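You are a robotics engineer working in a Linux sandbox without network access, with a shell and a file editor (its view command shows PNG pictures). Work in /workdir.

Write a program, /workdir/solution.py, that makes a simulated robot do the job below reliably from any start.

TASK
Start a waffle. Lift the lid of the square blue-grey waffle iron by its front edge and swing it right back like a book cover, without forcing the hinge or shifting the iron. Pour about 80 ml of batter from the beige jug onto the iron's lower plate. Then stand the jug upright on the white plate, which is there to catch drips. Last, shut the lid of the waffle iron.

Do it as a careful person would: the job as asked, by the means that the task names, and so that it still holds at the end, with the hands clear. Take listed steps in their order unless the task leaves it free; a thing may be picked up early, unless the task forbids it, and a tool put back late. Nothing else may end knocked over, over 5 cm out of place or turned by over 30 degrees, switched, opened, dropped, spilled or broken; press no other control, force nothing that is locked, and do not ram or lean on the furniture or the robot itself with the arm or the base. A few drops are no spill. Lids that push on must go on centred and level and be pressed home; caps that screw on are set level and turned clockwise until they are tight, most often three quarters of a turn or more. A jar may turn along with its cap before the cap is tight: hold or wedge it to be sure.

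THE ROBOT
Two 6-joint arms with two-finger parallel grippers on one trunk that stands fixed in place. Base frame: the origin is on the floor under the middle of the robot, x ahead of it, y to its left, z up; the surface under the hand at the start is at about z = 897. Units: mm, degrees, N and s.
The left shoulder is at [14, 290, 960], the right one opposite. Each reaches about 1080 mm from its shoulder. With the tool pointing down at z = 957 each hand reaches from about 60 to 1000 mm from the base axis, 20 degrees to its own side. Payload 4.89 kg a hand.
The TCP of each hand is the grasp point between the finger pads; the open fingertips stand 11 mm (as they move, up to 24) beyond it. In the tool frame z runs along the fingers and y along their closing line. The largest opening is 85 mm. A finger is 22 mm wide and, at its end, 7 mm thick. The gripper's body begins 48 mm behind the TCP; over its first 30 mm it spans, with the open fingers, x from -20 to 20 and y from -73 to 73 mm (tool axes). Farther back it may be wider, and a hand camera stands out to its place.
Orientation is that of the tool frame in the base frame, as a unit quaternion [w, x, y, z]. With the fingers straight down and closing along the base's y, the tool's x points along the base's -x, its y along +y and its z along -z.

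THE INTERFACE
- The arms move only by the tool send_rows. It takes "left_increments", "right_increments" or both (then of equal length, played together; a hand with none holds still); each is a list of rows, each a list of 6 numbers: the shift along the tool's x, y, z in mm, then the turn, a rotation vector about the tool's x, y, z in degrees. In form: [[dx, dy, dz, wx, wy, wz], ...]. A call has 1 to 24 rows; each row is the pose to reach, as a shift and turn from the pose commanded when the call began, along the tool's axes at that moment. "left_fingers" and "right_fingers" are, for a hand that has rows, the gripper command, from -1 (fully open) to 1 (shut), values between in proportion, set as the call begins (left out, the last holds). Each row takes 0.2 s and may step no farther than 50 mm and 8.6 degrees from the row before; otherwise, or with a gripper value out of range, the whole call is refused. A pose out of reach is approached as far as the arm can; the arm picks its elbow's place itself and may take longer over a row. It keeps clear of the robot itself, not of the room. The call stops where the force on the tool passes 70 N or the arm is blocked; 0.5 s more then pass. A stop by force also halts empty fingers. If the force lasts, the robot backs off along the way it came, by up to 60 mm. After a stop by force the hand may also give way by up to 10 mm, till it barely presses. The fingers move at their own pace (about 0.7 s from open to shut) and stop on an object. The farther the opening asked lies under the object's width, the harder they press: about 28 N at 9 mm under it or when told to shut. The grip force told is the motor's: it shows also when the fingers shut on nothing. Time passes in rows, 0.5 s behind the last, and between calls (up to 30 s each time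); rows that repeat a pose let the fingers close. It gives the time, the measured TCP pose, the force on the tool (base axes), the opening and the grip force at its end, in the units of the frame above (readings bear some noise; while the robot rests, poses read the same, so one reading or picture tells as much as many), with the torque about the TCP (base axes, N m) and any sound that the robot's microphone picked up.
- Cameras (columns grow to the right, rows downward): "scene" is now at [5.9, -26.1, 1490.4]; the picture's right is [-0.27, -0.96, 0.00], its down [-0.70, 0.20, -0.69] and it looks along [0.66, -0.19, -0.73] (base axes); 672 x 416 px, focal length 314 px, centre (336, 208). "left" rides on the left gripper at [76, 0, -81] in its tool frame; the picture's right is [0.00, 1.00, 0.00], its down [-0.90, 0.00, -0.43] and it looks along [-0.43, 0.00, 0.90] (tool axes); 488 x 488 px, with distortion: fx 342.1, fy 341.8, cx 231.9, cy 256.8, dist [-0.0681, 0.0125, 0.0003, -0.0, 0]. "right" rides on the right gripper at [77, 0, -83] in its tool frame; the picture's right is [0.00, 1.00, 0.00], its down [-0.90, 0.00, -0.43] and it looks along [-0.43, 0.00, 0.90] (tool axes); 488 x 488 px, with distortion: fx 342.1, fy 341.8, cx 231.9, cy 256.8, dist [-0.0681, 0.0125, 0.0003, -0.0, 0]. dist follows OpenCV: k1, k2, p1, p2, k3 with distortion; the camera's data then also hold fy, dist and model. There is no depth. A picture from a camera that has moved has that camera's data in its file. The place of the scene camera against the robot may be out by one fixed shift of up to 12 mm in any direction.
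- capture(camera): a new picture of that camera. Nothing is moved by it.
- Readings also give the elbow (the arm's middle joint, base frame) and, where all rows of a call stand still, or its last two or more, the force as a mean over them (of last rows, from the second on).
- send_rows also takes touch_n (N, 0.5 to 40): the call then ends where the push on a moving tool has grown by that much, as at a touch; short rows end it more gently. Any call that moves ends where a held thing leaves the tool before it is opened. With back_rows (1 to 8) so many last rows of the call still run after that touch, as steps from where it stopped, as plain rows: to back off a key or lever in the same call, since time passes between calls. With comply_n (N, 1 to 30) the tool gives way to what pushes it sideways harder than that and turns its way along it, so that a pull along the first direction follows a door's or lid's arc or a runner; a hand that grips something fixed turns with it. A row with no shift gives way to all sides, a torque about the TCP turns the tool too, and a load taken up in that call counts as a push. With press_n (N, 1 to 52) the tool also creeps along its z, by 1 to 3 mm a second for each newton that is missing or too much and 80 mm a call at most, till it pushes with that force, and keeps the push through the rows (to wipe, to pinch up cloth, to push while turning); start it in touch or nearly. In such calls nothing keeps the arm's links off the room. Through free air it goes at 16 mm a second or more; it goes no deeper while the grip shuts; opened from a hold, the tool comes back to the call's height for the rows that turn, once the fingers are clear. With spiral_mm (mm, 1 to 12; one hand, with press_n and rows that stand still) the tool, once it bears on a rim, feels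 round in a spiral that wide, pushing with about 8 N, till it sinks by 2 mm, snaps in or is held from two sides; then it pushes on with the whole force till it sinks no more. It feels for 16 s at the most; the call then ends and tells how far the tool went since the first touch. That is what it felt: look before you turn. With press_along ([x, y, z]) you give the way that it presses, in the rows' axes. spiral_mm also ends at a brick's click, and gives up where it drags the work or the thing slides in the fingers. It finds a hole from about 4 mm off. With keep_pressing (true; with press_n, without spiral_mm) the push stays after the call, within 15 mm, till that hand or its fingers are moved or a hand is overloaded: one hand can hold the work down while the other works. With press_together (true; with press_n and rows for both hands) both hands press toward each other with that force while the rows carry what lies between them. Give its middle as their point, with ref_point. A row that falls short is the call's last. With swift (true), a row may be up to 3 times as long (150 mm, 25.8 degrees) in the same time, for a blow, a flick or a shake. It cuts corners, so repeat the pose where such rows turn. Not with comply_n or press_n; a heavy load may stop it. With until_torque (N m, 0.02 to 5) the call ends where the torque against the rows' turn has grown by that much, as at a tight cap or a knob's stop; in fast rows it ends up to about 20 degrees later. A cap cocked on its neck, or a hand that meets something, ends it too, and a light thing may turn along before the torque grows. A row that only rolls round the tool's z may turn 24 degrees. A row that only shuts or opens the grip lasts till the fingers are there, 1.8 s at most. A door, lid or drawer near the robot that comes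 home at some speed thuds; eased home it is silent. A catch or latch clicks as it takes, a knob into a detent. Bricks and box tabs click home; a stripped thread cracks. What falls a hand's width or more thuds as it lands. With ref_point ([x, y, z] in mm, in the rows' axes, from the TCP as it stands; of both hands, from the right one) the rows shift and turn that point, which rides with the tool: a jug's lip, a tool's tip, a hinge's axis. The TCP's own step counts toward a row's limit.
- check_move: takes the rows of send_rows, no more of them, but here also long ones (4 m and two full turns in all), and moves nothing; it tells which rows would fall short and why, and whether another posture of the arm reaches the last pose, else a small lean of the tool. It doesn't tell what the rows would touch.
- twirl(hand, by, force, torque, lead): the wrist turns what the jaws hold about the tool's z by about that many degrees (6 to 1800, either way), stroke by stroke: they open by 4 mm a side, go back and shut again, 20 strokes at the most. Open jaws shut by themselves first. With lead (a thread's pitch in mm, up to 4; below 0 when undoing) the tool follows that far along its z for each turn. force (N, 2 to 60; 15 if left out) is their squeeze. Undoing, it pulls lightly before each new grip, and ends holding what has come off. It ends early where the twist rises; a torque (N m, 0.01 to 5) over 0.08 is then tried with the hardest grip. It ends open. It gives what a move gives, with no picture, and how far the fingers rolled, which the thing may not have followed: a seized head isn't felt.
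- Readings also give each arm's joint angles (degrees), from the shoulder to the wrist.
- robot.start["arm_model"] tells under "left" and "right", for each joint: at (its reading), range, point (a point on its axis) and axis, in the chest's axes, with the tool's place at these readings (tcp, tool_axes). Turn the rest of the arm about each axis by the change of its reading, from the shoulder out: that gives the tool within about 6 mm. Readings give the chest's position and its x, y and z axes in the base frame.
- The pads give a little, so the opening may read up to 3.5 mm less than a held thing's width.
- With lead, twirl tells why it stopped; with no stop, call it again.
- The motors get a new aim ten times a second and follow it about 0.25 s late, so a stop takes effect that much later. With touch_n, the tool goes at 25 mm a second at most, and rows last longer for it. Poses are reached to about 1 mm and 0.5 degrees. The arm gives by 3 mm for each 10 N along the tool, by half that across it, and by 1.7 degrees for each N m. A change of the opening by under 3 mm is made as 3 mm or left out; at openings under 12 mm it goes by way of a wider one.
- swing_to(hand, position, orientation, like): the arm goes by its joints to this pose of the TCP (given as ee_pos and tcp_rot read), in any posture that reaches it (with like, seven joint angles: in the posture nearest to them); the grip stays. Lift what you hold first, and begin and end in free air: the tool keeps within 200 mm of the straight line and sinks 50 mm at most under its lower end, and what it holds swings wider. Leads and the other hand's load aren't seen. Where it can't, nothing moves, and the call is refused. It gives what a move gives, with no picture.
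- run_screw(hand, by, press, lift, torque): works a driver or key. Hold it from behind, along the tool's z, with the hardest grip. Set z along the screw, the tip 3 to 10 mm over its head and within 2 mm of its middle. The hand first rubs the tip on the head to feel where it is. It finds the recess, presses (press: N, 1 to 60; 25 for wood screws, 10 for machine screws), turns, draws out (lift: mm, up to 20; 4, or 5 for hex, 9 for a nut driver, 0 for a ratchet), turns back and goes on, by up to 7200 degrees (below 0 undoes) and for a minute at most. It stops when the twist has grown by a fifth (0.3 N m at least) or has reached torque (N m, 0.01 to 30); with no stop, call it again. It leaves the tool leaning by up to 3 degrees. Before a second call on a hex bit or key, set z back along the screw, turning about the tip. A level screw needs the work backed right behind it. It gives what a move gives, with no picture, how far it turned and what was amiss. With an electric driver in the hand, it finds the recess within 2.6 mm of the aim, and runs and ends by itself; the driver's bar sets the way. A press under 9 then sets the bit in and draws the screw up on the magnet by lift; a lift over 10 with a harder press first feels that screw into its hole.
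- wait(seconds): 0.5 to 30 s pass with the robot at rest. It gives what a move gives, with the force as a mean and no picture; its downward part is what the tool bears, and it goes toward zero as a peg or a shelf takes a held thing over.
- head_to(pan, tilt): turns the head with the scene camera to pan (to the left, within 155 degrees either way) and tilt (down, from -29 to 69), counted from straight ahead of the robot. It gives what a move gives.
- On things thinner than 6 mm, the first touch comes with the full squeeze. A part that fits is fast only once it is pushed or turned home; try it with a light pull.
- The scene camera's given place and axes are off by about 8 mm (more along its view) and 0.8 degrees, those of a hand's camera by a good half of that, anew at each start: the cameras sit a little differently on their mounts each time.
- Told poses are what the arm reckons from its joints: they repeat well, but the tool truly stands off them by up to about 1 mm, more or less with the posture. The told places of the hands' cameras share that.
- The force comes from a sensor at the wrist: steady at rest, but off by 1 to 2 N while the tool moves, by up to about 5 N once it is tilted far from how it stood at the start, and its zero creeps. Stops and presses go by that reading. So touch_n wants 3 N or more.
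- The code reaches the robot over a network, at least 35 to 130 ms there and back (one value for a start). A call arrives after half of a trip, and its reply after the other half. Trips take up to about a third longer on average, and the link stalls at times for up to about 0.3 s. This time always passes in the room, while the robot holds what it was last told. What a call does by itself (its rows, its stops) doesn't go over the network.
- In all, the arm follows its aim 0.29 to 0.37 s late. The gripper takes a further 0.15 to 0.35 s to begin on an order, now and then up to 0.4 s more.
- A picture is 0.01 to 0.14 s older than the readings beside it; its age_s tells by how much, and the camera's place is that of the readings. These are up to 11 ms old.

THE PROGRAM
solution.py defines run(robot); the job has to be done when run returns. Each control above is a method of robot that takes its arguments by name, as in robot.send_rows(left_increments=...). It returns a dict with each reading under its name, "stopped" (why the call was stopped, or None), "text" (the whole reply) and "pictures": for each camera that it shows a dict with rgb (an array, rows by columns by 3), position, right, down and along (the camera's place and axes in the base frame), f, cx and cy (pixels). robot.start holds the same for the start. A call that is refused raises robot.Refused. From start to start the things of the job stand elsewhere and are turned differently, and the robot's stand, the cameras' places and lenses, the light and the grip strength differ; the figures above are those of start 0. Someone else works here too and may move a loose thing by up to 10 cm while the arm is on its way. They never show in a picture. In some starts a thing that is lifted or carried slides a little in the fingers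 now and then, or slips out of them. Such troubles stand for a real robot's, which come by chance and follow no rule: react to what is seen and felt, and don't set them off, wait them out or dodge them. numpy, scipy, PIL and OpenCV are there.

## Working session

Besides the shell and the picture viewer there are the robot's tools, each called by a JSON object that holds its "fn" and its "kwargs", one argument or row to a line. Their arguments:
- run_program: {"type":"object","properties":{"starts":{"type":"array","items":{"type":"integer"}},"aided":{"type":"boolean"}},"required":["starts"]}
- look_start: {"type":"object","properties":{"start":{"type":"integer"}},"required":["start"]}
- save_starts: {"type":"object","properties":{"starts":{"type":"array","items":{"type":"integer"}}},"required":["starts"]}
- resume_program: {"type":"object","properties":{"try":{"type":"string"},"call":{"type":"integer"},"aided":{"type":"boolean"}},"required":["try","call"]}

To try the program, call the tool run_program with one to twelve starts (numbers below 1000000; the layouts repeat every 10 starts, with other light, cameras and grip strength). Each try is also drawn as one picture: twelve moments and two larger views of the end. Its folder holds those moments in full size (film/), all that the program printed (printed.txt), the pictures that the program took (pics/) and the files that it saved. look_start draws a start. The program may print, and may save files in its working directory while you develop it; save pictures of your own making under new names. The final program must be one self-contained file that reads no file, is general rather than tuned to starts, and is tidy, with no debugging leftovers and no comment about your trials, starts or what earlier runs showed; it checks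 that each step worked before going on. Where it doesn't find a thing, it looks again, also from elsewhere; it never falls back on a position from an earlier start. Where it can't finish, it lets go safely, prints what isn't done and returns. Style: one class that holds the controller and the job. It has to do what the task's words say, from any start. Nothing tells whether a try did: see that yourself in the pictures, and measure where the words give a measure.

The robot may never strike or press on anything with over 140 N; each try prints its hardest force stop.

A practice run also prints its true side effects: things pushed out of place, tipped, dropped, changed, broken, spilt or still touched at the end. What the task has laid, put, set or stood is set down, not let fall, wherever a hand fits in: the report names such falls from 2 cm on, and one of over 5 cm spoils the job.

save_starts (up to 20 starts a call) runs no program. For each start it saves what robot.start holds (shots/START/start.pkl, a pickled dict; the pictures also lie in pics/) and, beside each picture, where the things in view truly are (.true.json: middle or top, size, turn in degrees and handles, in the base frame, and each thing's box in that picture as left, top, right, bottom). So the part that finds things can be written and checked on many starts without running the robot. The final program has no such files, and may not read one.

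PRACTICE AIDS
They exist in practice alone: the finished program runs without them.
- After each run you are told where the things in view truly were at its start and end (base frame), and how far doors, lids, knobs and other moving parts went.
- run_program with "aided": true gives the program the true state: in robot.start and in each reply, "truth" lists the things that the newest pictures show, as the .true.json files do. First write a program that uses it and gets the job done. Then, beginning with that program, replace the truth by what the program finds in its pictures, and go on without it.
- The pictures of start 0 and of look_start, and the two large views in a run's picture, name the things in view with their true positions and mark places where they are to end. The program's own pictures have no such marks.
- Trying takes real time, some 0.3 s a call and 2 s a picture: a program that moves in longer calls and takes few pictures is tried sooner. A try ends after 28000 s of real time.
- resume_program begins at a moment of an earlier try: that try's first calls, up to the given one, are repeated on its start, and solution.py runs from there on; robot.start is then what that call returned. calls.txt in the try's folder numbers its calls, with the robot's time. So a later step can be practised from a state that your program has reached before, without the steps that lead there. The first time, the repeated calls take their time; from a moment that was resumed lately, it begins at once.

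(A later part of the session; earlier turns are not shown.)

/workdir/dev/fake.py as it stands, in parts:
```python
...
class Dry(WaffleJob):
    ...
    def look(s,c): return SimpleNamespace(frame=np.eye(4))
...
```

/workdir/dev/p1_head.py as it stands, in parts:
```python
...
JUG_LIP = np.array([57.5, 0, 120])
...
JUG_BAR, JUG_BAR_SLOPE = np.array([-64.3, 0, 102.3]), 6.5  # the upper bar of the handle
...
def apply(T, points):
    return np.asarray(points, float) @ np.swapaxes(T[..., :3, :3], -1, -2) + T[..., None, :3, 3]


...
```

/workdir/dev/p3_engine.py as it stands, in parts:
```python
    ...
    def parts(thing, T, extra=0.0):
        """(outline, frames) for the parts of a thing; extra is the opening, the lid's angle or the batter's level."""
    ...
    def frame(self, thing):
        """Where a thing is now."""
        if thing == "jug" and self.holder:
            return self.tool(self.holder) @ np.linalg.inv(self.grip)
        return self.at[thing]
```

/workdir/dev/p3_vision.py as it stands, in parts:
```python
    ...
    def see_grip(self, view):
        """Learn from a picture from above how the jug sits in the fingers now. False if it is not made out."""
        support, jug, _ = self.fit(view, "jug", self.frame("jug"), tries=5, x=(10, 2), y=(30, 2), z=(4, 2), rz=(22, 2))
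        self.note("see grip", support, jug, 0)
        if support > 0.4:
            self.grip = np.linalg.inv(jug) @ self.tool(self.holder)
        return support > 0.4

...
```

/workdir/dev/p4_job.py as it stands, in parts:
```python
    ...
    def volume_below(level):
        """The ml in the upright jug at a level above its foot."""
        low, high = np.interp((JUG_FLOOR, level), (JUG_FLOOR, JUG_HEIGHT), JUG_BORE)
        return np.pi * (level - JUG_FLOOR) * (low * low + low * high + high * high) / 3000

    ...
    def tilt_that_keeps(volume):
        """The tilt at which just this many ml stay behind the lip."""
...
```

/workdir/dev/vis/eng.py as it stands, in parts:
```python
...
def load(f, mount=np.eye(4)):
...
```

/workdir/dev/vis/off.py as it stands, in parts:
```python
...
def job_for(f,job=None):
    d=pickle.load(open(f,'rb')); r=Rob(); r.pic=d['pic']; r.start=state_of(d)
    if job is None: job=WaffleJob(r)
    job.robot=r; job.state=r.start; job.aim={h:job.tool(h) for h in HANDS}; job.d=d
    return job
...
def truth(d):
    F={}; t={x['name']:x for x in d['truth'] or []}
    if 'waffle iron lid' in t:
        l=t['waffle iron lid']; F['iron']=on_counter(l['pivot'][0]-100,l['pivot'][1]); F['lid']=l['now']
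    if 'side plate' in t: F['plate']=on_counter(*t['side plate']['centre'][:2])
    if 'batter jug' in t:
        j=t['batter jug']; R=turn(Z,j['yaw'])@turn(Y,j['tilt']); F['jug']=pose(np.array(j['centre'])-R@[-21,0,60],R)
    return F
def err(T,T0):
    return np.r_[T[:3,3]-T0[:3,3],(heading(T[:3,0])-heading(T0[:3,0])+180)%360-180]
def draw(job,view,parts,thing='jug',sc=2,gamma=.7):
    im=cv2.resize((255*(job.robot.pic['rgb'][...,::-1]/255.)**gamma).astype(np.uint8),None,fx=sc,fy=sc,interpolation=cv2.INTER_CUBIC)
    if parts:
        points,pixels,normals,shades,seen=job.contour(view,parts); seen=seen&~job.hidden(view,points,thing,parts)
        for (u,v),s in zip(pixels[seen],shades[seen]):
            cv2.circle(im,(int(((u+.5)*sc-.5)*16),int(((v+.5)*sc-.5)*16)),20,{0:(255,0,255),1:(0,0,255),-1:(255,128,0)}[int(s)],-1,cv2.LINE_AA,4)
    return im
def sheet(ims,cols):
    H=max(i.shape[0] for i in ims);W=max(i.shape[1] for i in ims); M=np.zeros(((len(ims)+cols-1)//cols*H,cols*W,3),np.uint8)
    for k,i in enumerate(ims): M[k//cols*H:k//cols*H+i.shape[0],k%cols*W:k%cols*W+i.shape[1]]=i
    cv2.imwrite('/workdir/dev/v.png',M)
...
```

{"fn": "run_program", "kwargs": {
  "starts": [0,3],
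  "aided": true
}}

```text
start 0: the program ran to its end; ended at 613 s after 225 calls; force stops 0; side effects: none; picture: runs/019_start0/film.png
truly, at the start (base frame, mm): waffle iron lid middle [716.0, 50.0, 979.0], turned to -0.0 degrees (shut 0.0, open 100.0); batter jug middle [538.0, -257.0, 957.0], turned -100.0 degrees; waffle iron middle [711.0, 50.0, 929.0], turned -90.0 degrees; side plate middle [490.0, 150.0, 908.0], turned 90.0 degrees; citrus press ram middle [720.0, -280.0, 1161.0], slid to -0.0 (shut 0.0, open 70.0)
truly, at the end (base frame, mm): waffle iron lid middle [716.0, 50.0, 979.0], turned to -0.0 degrees (shut 0.0, open 100.0); batter jug middle [469.0, 165.0, 965.0], turned -38.0 degrees; waffle iron middle [711.0, 50.0, 929.0], turned -90.0 degrees; side plate middle [490.0, 150.0, 908.0], turned 90.0 degrees; soda bottle cap middle [660.0, -685.0, 1110.0], turned 90.0 degrees; gas button middle [710.0, -560.0, 1289.0], slid to -0.0 (shut 0.0, open 5.0); soda maker head middle [716.0, -560.0, 1262.0], slid to 0.5 (shut 0.0, open 110.0); sandwich middle [477.0, 419.0, 931.0], turned -90.0 degrees; soda bottle middle [660.0, -685.0, 1006.0], turned 90.0 degrees; sandwich board middle [480.0, 419.0, 903.0], turned -90.0 degrees
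truly, parts that move: waffle iron lid turns from 0 (shut) to 100 (open) degrees: -0 at the start, -0 to 98.8 on the way, -0 at the end; citrus press ram slides from 0 (shut) to 70 (open) mm: -0 at the start, -0 to -0 on the way, -0 at the end; gas button slides from 0 (shut) to 5 (open) mm: -0 at the start, -0 to -0 on the way, -0 at the end; soda maker head slides from 0 (shut) to 110 (open) mm: 0.5 at the start, 0.5 to 0.5 on the way, 0.5 at the end; waffle iron switch turns from -25 (shut) to 25 (open) degrees: -25 at the start, -25 to -25 on the way, -25 at the end; sandwich press switch turns from -7 (shut) to 7 (open) degrees: -7 at the start, -7 to -7 on the way, -7 at the end; sandwich press lid turns from 0 (shut) to 100 (open) degrees: -0 at the start, -0 to -0 on the way, -0 at the end; citrus press lever turns from 0 (shut) to 90 (open) degrees: -0 at the start, -0 to -0 on the way, -0 at the end
   landed stopped in row 19 (r [-0.2  0.6 -1.1] 14.0
270 inspect jug 0.6 0.48 err [-0.8  0.7 -0.2] yaw 0.7 tilt 0.0 true 0
   jug plan 17 right (80, 'azimuth', 49)
288 confirm jug 0.67 0 err [0.7 0.1 1.4] yaw -0.4 tilt 0.0 true 0
296    width 12.5
312 see grip 0.54 0 err [ 1.5  2.6 -1.2] yaw -8.6 tilt 0.3 true 1 | grip [  0.8 -10.7   1.9] [ 1.1  0.1 -1.3] w 12.5
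312 level 0.62 38.11 err [ 0.7  3.1 -0.8] yaw -8.6 tilt 0.7 true 1 | grip [  1.1 -10.7   0.9] [ 1.1 -0.8 -1.3] w 12.5
319 watch iron 0.51 0 err [35.4  1.7 -0.8] yaw 0.2 lid true 98.2
324 inspect iron 0.75 99.25 err [-0.9  0.4 -1.1] yaw 0.2 lid true 98.2
334    width 11.7
   onset 56.61 tilt 60.11 true 59 width 11.7
370 see grip 0.63 0 err [-0.8  1.1 -1. ] yaw 0.5 tilt 0.3 true 2 | grip [ 3.2  5.5 -0.1] [ 1.1  0.  -8.5] w 11.7
370 level 0.69 37.13 err [-0.4  0.3 -1.3] yaw 0.5 tilt 1.2 true 2 | grip [2.9 5.5 0.8] [ 1.3  0.9 -8.5] w 11.7
   poured 3 of 209; excess 3.03
376 watch iron 0.56 0 err [36.2  1.2 -1.1] yaw 0.2 lid true 98.2
381 inspect iron 0.73 99.61 err [-1.2  0.1 -1.4] yaw 0.6 lid true 98.2
397    width 11.2
   onset 57.07 tilt 66.3 true 65 width 11.2
416    width 11.7
428 see grip 0.68 0 err [-1.6  0.9  0. ] yaw 0.8 tilt 0.2 true 2 | grip [ 3.1  6.4 -0.8] [ 1.1  0.  -8.9] w 11.7
428 level 0.66 26.67 err [-1.2 -0.  -0.3] yaw 0.8 tilt 1.1 true 2 | grip [2.8 6.5 0.2] [ 1.3  0.9 -8.9] w 11.7
   poured 70 of 209; excess 3.93
435 watch iron 0.55 0 err [37.   0.2 -1.4] yaw 0.6 lid true 98.4
440 inspect iron 0.77 99.07 err [-0.3  0.5 -1.3] yaw 0.3 lid true 98.4
455    width 11.2
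   onset 62.37 tilt 67.2 true 66 width 11.2
475    width 11.7
487 see grip 0.66 0 err [-0.8  1.   0.2] yaw 0.6 tilt 0.3 true 2 | grip [ 3.2  6.  -0.4] [ 1.1  0.  -8.7] w 11.7
487 level 0.66 24.83 err [-0.4  0.1 -0.1] yaw 0.6 tilt 1.0 true 2 | grip [2.9 6.1 0.6] [ 1.3  0.9 -8.7] w 11.7
   poured 81 of 209; excess 3.81
Poured 81 ml.
494 done: pour the batter
503 see grip 0.74 0 err [-0.9  0.8  0.2] yaw 0.6 tilt 0.1 true 1 | grip [ 2.8  5.6 -0.6] [ 1.1  0.  -8.5] w 11.7
503 inspect plate 0.54 0 err [-0.9  0. ]
   landed stopped in row 17 (r [-0.1  0.6  0.5] 11.7
538 inspect jug 0.71 0.6 err [-0.1 -0.1  0. ] yaw 0.3 tilt 0.0 true 0
540 inspect plate 0.88 0 err [-1.2 -0.1]
540 done: stand the jug on the plate
   lid plan ('right', (48, 0, -1, -15))
554 confirm iron 0.4 99.85 err [-0.4  0.2 -1.3] yaw 0.3 lid true 98.6
604 confirm iron 0.54 0.26 err [-1.  -0.   0.6] yaw 0.3 lid true -0.0
   lid force 13.3
604 done: shut the lid

start 3: the program ran to its end; ended at 470 s after 183 calls; force stops 0; side effects: none; picture: runs/019_start3/film.png
truly, at the start (base frame, mm): waffle iron lid middle [716.0, 50.0, 979.0], turned to -0.0 degrees (shut 0.0, open 100.0); batter jug middle [462.0, -125.0, 957.0], turned -102.0 degrees; waffle iron middle [711.0, 50.0, 929.0], turned -90.0 degrees; side plate middle [490.0, 150.0, 908.0], turned 90.0 degrees; citrus press ram middle [720.0, -280.0, 1161.0], slid to -0.0 (shut 0.0, open 70.0)
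truly, at the end (base frame, mm): waffle iron lid middle [716.0, 50.0, 979.0], turned to -0.0 degrees (shut 0.0, open 100.0); batter jug middle [482.0, 172.0, 965.0], turned -68.0 degrees; waffle iron middle [711.0, 50.0, 929.0], turned -90.0 degrees; side plate middle [490.0, 150.0, 908.0], turned 90.0 degrees; soda bottle cap middle [660.0, -685.0, 1110.0], turned 90.0 degrees; gas button middle [710.0, -560.0, 1289.0], slid to -0.0 (shut 0.0, open 5.0); soda maker head middle [716.0, -560.0, 1262.0], slid to 0.5 (shut 0.0, open 110.0); sandwich middle [477.0, 419.0, 931.0], turned -90.0 degrees; soda bottle middle [660.0, -685.0, 1006.0], turned 90.0 degrees; sandwich board middle [480.0, 419.0, 903.0], turned -90.0 degrees
truly, parts that move: waffle iron lid turns from 0 (shut) to 100 (open) degrees: -0 at the start, -0 to 97.9 on the way, -0 at the end; citrus press ram slides from 0 (shut) to 70 (open) mm: -0 at the start, -0 to -0 on the way, -0 at the end; gas button slides from 0 (shut) to 5 (open) mm: -0 at the start, -0 to -0 on the way, -0 at the end; soda maker head slides from 0 (shut) to 110 (open) mm: 0.5 at the start, 0.5 to 0.5 on the way, 0.5 at the end; sandwich press switch turns from -7 (shut) to 7 (open) degrees: -7 at the start, -7 to -7 on the way, -7 at the end; sandwich press lid turns from 0 (shut) to 100 (open) degrees: -0 at the start, -0 to -0 on the way, -0 at the end; citrus press lever turns from 0 (shut) to 90 (open) degrees: -0 at the start, -0 to -0 on the way, -0 at the end; waffle iron switch turns from -25 (shut) to 25 (open) degrees: -25 at the start, -25 to -25 on the way, -25 at the end
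 yaw 0.1 tilt 0.0 true 0
   jug plan 5 left (80, 'azimuth', -22)
123 inspect jug 0.67 0.62 err [0.2 0.3 0. ] yaw 0.0 tilt 0.0 true 0
   jug plan 29 left (90, 'azimuth', -27)
142 confirm jug 0.64 0 err [0.8 0.2 0.9] yaw 0.3 tilt 0.0 true 0
150    width 12.8
168 see grip 0.66 0 err [-3.3 -1.1 -1.3] yaw 5.9 tilt 0.3 true 2 | grip [-2.2  5.7  2.8] [ 0.   0.  -5.8] w 12.8
168 level 0.5 44.56 err [-2.2 -0.2 -0.8] yaw 5.9 tilt 1.1 true 2 | grip [-1.9  5.6  1.4] [-0.5 -1.2 -5.8] w 12.8
176 watch iron 0.57 0 err [38.7 11.4  0.1] yaw -0.2 lid true 97.1
182 inspect iron 0.77 96.69 err [ 2.8 -0.1  1. ] yaw -0.2 lid true 97.1
204    width 11.7
   onset 53.65 tilt 56.78 true 55 width 11.7
230 see grip 0.74 0 err [-1.6 -0.2  0.2] yaw 0.1 tilt 0.1 true 1 | grip [ 1.4  3.5 -0.9] [ 0.   0.  -4.1] w 11.7
230 level 0.5 43.19 err [-0.5 -0.8 -0.1] yaw 0.1 tilt 1.0 true 1 | grip [1.1 3.3 0.2] [-0.5  1.  -4.1] w 11.7
   poured 9 of 254; excess 2.51
239 watch iron 0.53 0 err [57.5 11.9  1. ] yaw -0.2 lid true 97.1
244 inspect iron 0.76 97.48 err [0.7 0.3 2. ] yaw -0.1 lid true 97.1
266    width 11.2
   onset 54.27 tilt 62.05 true 60 width 11.2
279    width 11.7
292 see grip 0.75 0 err [-1.7  0.3  0.6] yaw -0.2 tilt 0.4 true 2 | grip [ 1.9  7.1 -0.8] [ 0.   0.  -6.1] w 11.7
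292 level 0.52 35.42 err [-0.5 -0.3  0.2] yaw -0.2 tilt 1.6 true 2 | grip [1.5 6.9 0.3] [-0.6  1.1 -6.1] w 11.7
   poured 59 of 254; excess 4.15
300 watch iron 0.52 0 err [35.5 11.6  2. ] yaw -0.1 lid true 97.2
306 inspect iron 0.77 97.69 err [0.5 0.1 2.5] yaw 0.1 lid true 97.2
321    width 11.2
   onset 57.89 tilt 63.69 true 62 width 11.2
340    width 11.7
354 see grip 0.73 0 err [-1.7 -0.1  0.5] yaw 0.3 tilt 0.5 true 2 | grip [ 2.   7.7 -1.2] [ 0.  -0.  -6.1] w 11.7
354 level 0.52 31.77 err [-0.4 -0.7  0.1] yaw 0.3 tilt 1.8 true 2 | grip [1.6 7.5 0. ] [-0.6  1.2 -6.1] w 11.7
   poured 82 of 254; excess 3.99
Poured 82 ml.
362 done: pour the batter
373 see grip 0.74 0 err [-1.2 -0.3  0.7] yaw 0.8 tilt 0.2 true 2 | grip [ 1.6  7.7 -0.7] [ 0.  -0.  -6.2] w 11.7
373 inspect plate 0.72 0 err [-0.4 -1.9]
   landed stopped in row 16 (l [0.1 0.4 0.8] 11.7
408 inspect jug 0.71 0.59 err [ 0.5 -0.4  0. ] yaw -0.3 tilt 0.0 true 0
409 inspect plate 0.89 0 err [ 1.2 -1.6]
409 done: stand the jug on the plate
   lid plan ('left', (48, 25, -1, 0))
416 confirm iron 0.44 97.9 err [-0.6  0.3  2.5] yaw 0.1 lid true 97.5
463 confirm iron 0.54 0.05 err [ 0.4 -1.2  0.7] yaw -0.0 lid true -0.0
   lid force 11.8
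463 done: shut the lid
```

```bash
cd /workdir; head -42 runs/019_start0/printed.txt | cut -c1-200; head -12 runs/019_start3/printed.txt | cut -c1-200
```

```text
20 inspect iron 0.52 -0.13 err [-0.6  1.  -0.2] yaw 0.7 lid true -0.0
20 done: find the iron, the jug and the plate
   lid plan ('left', (35, 0, 1, 0))
26 confirm iron 0.52 -0.3 err [-0.3  1.2 -0.4] yaw 0.4 lid true -0.0
77 confirm iron 0.79 98.46 err [-0.6 -0.5 -0.4] yaw 0.4 lid true 98.2
   lid force 5.9
77 done: open the lid
89 inspect jug 0.72 0.41 err [0.2 0.6 0. ] yaw -0.4 tilt 0.0 true 0
   jug plan 34 right (90, 'azimuth', -10)
107 confirm jug 0.65 0 err [ 0.  -1.1  1.6] yaw -0.6 tilt 0.0 true 0
117    width 11.7
136 see grip 0.55 0 err [-3.8 -0.1 -0.1] yaw 6.8 tilt 0.2 true 1 | grip [ 3.8 11.6 -0.3] [ -0.    0.  -10.1] w 11.7
136 level 0.77 37.67 err [-2.5 -0.6 -0.5] yaw 6.8 tilt 1.1 true 1 | grip [ 3.4 11.4  0.8] [ -0.7   1.1 -10.1] w 11.7
142 watch iron 0.55 0 err [35.  -0.8 -0.4] yaw 0.4 lid true 98.2
147 inspect iron 0.76 99.41 err [-1.5  0.  -0.6] yaw 0.3 lid true 98.2
162    width 11.2
   onset 56.82 tilt 60.21 true 58 width 11.2
194    width 11.7
194 see grip 0.62 0 err [-3.5 -0.2 -0.6] yaw -0.1 tilt 0.1 true 3 | grip [ 3.   8.1 -0.9] [-0.  -0.  -5.9] w 11.7
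194 level 0.58 37.28 err [-0.9  0.6 -0.8] yaw -0.0 tilt 2.6 true 3 | grip [ 2.8  7.3 -0.3] [-2.5  0.7 -5.9] w 11.7
   poured 2 of 209; excess 3.21
201 watch iron 0.56 0 err [34.4 -0.3 -0.6] yaw 0.3 lid true 98.2
206 inspect iron 0.75 99.19 err [-0.8  0.6 -0.8] yaw 0.2 lid true 98.2
221    width 14.3
224    width 14.8
The jug slid in the fingers.
   landed stopped in row 19 (r [-0.2  0.6 -1.1] 14.0
270 inspect jug 0.6 0.48 err [-0.8  0.7 -0.2] yaw 0.7 tilt 0.0 true 0
   jug plan 17 right (80, 'azimuth', 49)
288 confirm jug 0.67 0 err [0.7 0.1 1.4] yaw -0.4 tilt 0.0 true 0
296    width 12.5
312 see grip 0.54 0 err [ 1.5  2.6 -1.2] yaw -8.6 tilt 0.3 true 1 | grip [  0.8 -10.7   1.9] [ 1.1  0.1 -1.3] w 12.5
312 level 0.62 38.11 err [ 0.7  3.1 -0.8] yaw -8.6 tilt 0.7 true 1 | grip [  1.1 -10.7   0.9] [ 1.1 -0.8 -1.3] w 12.5
319 watch iron 0.51 0 err [35.4  1.7 -0.8] yaw 0.2 lid true 98.2
324 inspect iron 0.75 99.25 err [-0.9  0.4 -1.1] yaw 0.2 lid true 98.2
334    width 11.7
   onset 56.61 tilt 60.11 true 59 width 11.7
370 see grip 0.63 0 err [-0.8  1.1 -1. ] yaw 0.5 tilt 0.3 true 2 | grip [ 3.2  5.5 -0.1] [ 1.1  0.  -8.5] w 11.7
370 level 0.69 37.13 err [-0.4  0.3 -1.3] yaw 0.5 tilt 1.2 true 2 | grip [2.9 5.5 0.8] [ 1.3  0.9 -8.5] w 11.7
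   poured 3 of 209; excess 3.03
376 watch iron 0.56 0 err [36.2  1.2 -1.1] yaw 0.2 lid true 98.2
381 inspect iron 0.73 99.61 err [-1.2  0.1 -1.4] yaw 0.6 lid true 98.2
17 inspect iron 0.45 0.33 err [ 0.3 -7.7  0.3] yaw -0.4 lid true -0.0
17 done: find the iron, the jug and the plate
   lid plan ('left', (35, 0, 1, 0))
24 confirm iron 0.6 -0.08 err [ 0.5 -0.9  0.1] yaw -0.2 lid true -0.0
75 confirm iron 0.5 98.2 err [-1.1 -0.3  0.1] yaw -0.2 lid true 97.1
   lid force 6.7
75 done: open the lid
87 inspect jug 0.66 0.55 err [ 0.8 -0.3  0. ] yaw 0.1 tilt 0.0 true 0
   jug plan 5 left (80, 'azimuth', -22)
123 inspect jug 0.67 0.62 err [0.2 0.3 0. ] yaw 0.0 tilt 0.0 true 0
   jug plan 29 left (90, 'azimuth', -27)
142 confirm jug 0.64 0 err [0.8 0.2 0.9] yaw 0.3 tilt 0.0 true 0
```

View /workdir/runs/019_start0/film.png

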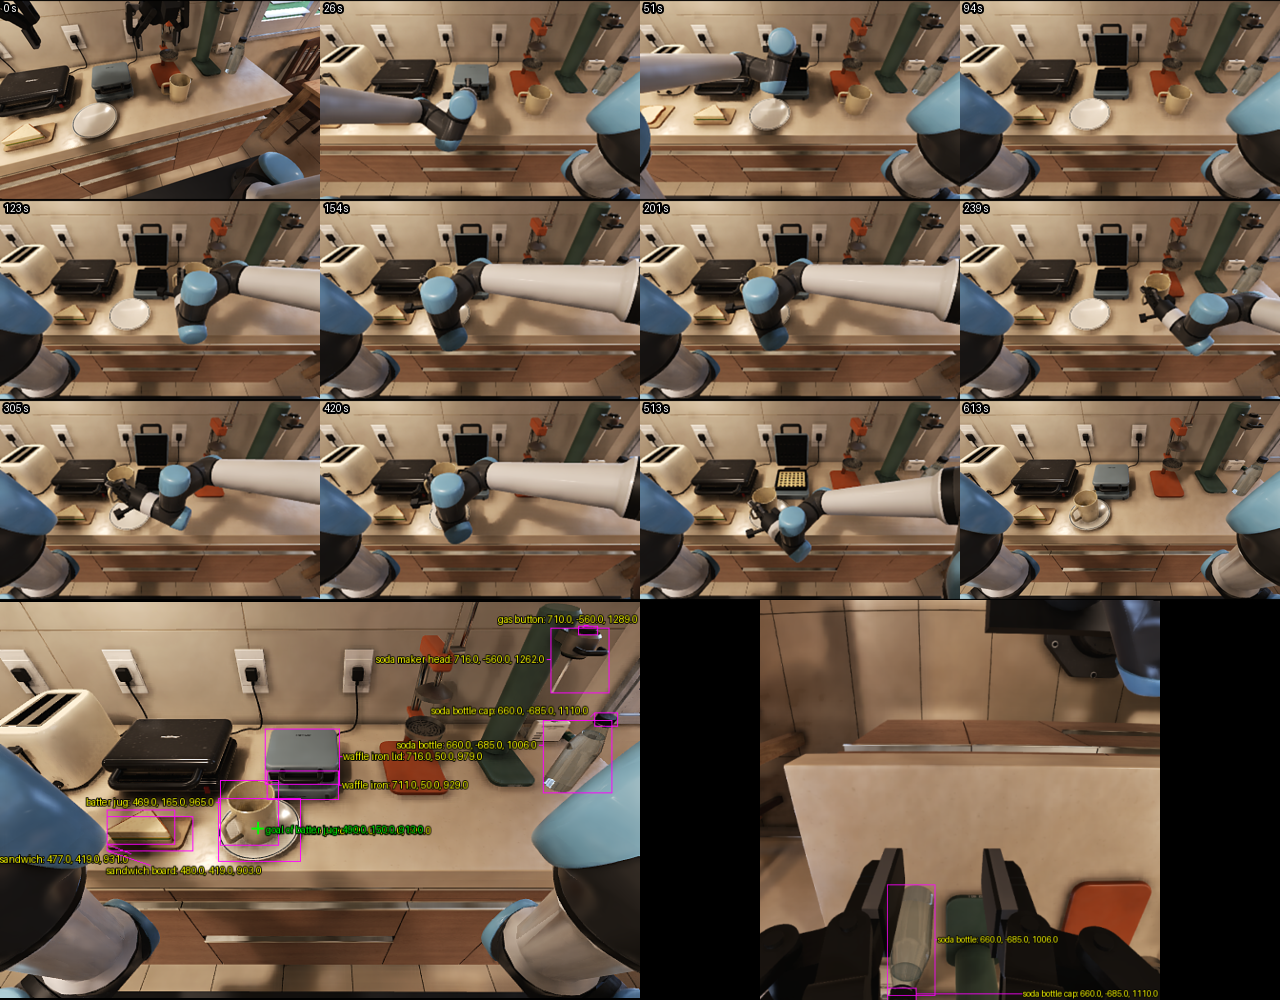

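```bash
cd /workdir; cat > dev/vis/s12.py <<'E'
exec(open('/workdir/dev/vis/off.py').read())
rows=[]
for f in sorted(glob.glob('runs/01[689]_start*/*.pkl')+glob.glob('runs/02*_start*/*.pkl')):
    d=pickle.load(open(f,'rb')); h=d.get('holder')
    j=[t for t in d['truth'] or [] if t['name']=='batter jug']
    if not h or not j or j[0]['tilt']<38 or d['width'][h]>16: continue
    T=d['tool'][h]; pad=np.degrees(np.arccos(abs(T[2,1])))
    rows.append((d['width'][h],j[0]['tilt']-pad,pad,f[5:15]))
for w in sorted({r[0] for r in rows}):
    x=[r[1] for r in rows if r[0]==w]; print(w,len(x),np.mean(x).round(1),np.round(x,1),{r[3] for r in rows if r[0]==w})
job=job_for(f)
for lip in (57.5,54,51,48.5):
    JUG_LIP[0]=lip
    print(lip,np.array([t-job.tilt_that_keeps(job.volume_below(l)) for t,l in ((57.3,40.7),(57.9,37.05),(62.6,30.1),(62.8,30.3),(63.5,30.0),(64.7,27.2),(64.9,26.67),(65.8,24.83),(60.4,35.42),(62.1,31.77),(55.3,43.19))]))
E
python3 dev/vis/s12.py; cat > dev/vis/s13.py <<'E'
exec(open('/workdir/dev/vis/off.py').read())
ims=[]
for f in sys.argv[1:]:
    job=job_for(f); d=job.d; job.mount=d.get('mount',job.mount); job.at=d['at']; job.holder=d['holder']; job.grip=d['grip']; job.lid_angle=d['lid']
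    if not job.holder: continue
    view=job.look(d['cam']); F=truth(d).get('jug'); out=[]; t=time.time()
    job.note=lambda what,s,T,x:out.append(f'{what} {s:.2f} err {(apply(T,[(-21,0,60)])-apply(F,[(-21,0,60)]))[0]} yaw {err(T,F)[3]:.1f}')
    job.see_grip(view)
    print(f[5:],*out,job.grip[:3,3]-JUG_BAR,round(time.time()-t,1))
    ims.append(draw(job,view,job.parts('jug',job.frame('jug')),sc=1))
sheet(ims[:12],4)
E
python3 dev/vis/s13.py runs/019_start*/*read_level.pkl runs/019_start*/*inspect_plate.pkl
```

```text
11.2 16 5.2 [4.4 5.4 5.4 5.4 5.4 5.4 5.4 5.4 5.4 5.4 5.4 4.2 5.  5.1 4.7 4.8] {'019_start0', '018_start0', '019_start3'}
11.7 9 5.0 [5.3 5.  4.6 5.1 5.1 4.9 5.3 5.3 4.4] {'019_start0', '018_start0', '019_start3'}
12.1 1 6.0 [6.] {'018_start3'}
12.7 2 7.7 [7.8 7.6] {'018_start0'}
12.9 8 8.1 [8.5 8.2 8.7 7.7 8.3 8.1 7.7 7.3] {'018_start1'}
13.2 6 9.2 [9.8 9.4 9.1 9.2 8.8 9. ] {'018_start7'}
13.7 2 9.4 [9.5 9.4] {'016_start9'}
57.5 [1.9  0.79 2.05 2.35 2.9  2.62 2.53 2.41 2.51 2.4  1.03]
54 [-0.12 -1.27 -0.1   0.2   0.74  0.43  0.33  0.19  0.43  0.27 -0.95]
51 [-1.96 -3.16 -2.08 -1.77 -1.23 -1.58 -1.68 -1.84 -1.49 -1.68 -2.77]
48.5 [-3.6  -4.84 -3.84 -3.53 -2.99 -3.37 -3.48 -3.66 -3.19 -3.42 -4.38]
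019_start0/09_read_level.pkl see grip 0.55 err [-3.78 -0.07 -0.14] yaw 6.8 [ 3.75 11.59 -0.31] 1.6
019_start0/13_read_level.pkl see grip 0.62 err [-3.53 -0.23 -0.59] yaw -0.1 [ 3.03  8.11 -0.86] 1.5
019_start0/18_read_level.pkl see grip 0.54 err [ 1.5   2.64 -1.17] yaw -8.6 [  0.82 -10.67   1.86] 1.5
019_start0/22_read_level.pkl see grip 0.63 err [-0.81  1.11 -0.96] yaw 0.5 [ 3.19  5.46 -0.13] 1.4
019_start0/26_read_level.pkl see grip 0.68 err [-1.59  0.9   0.02] yaw 0.8 [ 3.1   6.45 -0.79] 1.5
019_start0/30_read_level.pkl see grip 0.66 err [-0.79  1.    0.17] yaw 0.6 [ 3.17  6.05 -0.41] 1.6
019_start3/10_read_level.pkl see grip 0.66 err [-3.3  -1.09 -1.28] yaw 5.9 [-2.21  5.75  2.82] 1.6
019_start3/14_read_level.pkl see grip 0.74 err [-1.58 -0.21  0.25] yaw 0.1 [ 1.43  3.47 -0.9 ] 1.5
019_start3/18_read_level.pkl see grip 0.75 err [-1.72  0.31  0.59] yaw -0.2 [ 1.88  7.11 -0.82] 1.5
019_start3/22_read_level.pkl see grip 0.73 err [-1.66 -0.05  0.53] yaw 0.3 [ 1.97  7.66 -1.22] 1.5
019_start0/31_inspect_plate.pkl see grip 0.74 err [-0.86  0.75  0.2 ] yaw 0.6 [ 2.84  5.59 -0.65] 1.5
019_start3/23_inspect_plate.pkl see grip 0.74 err [-1.22 -0.32  0.68] yaw 0.8 [ 1.64  7.65 -0.69] 1.5
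```

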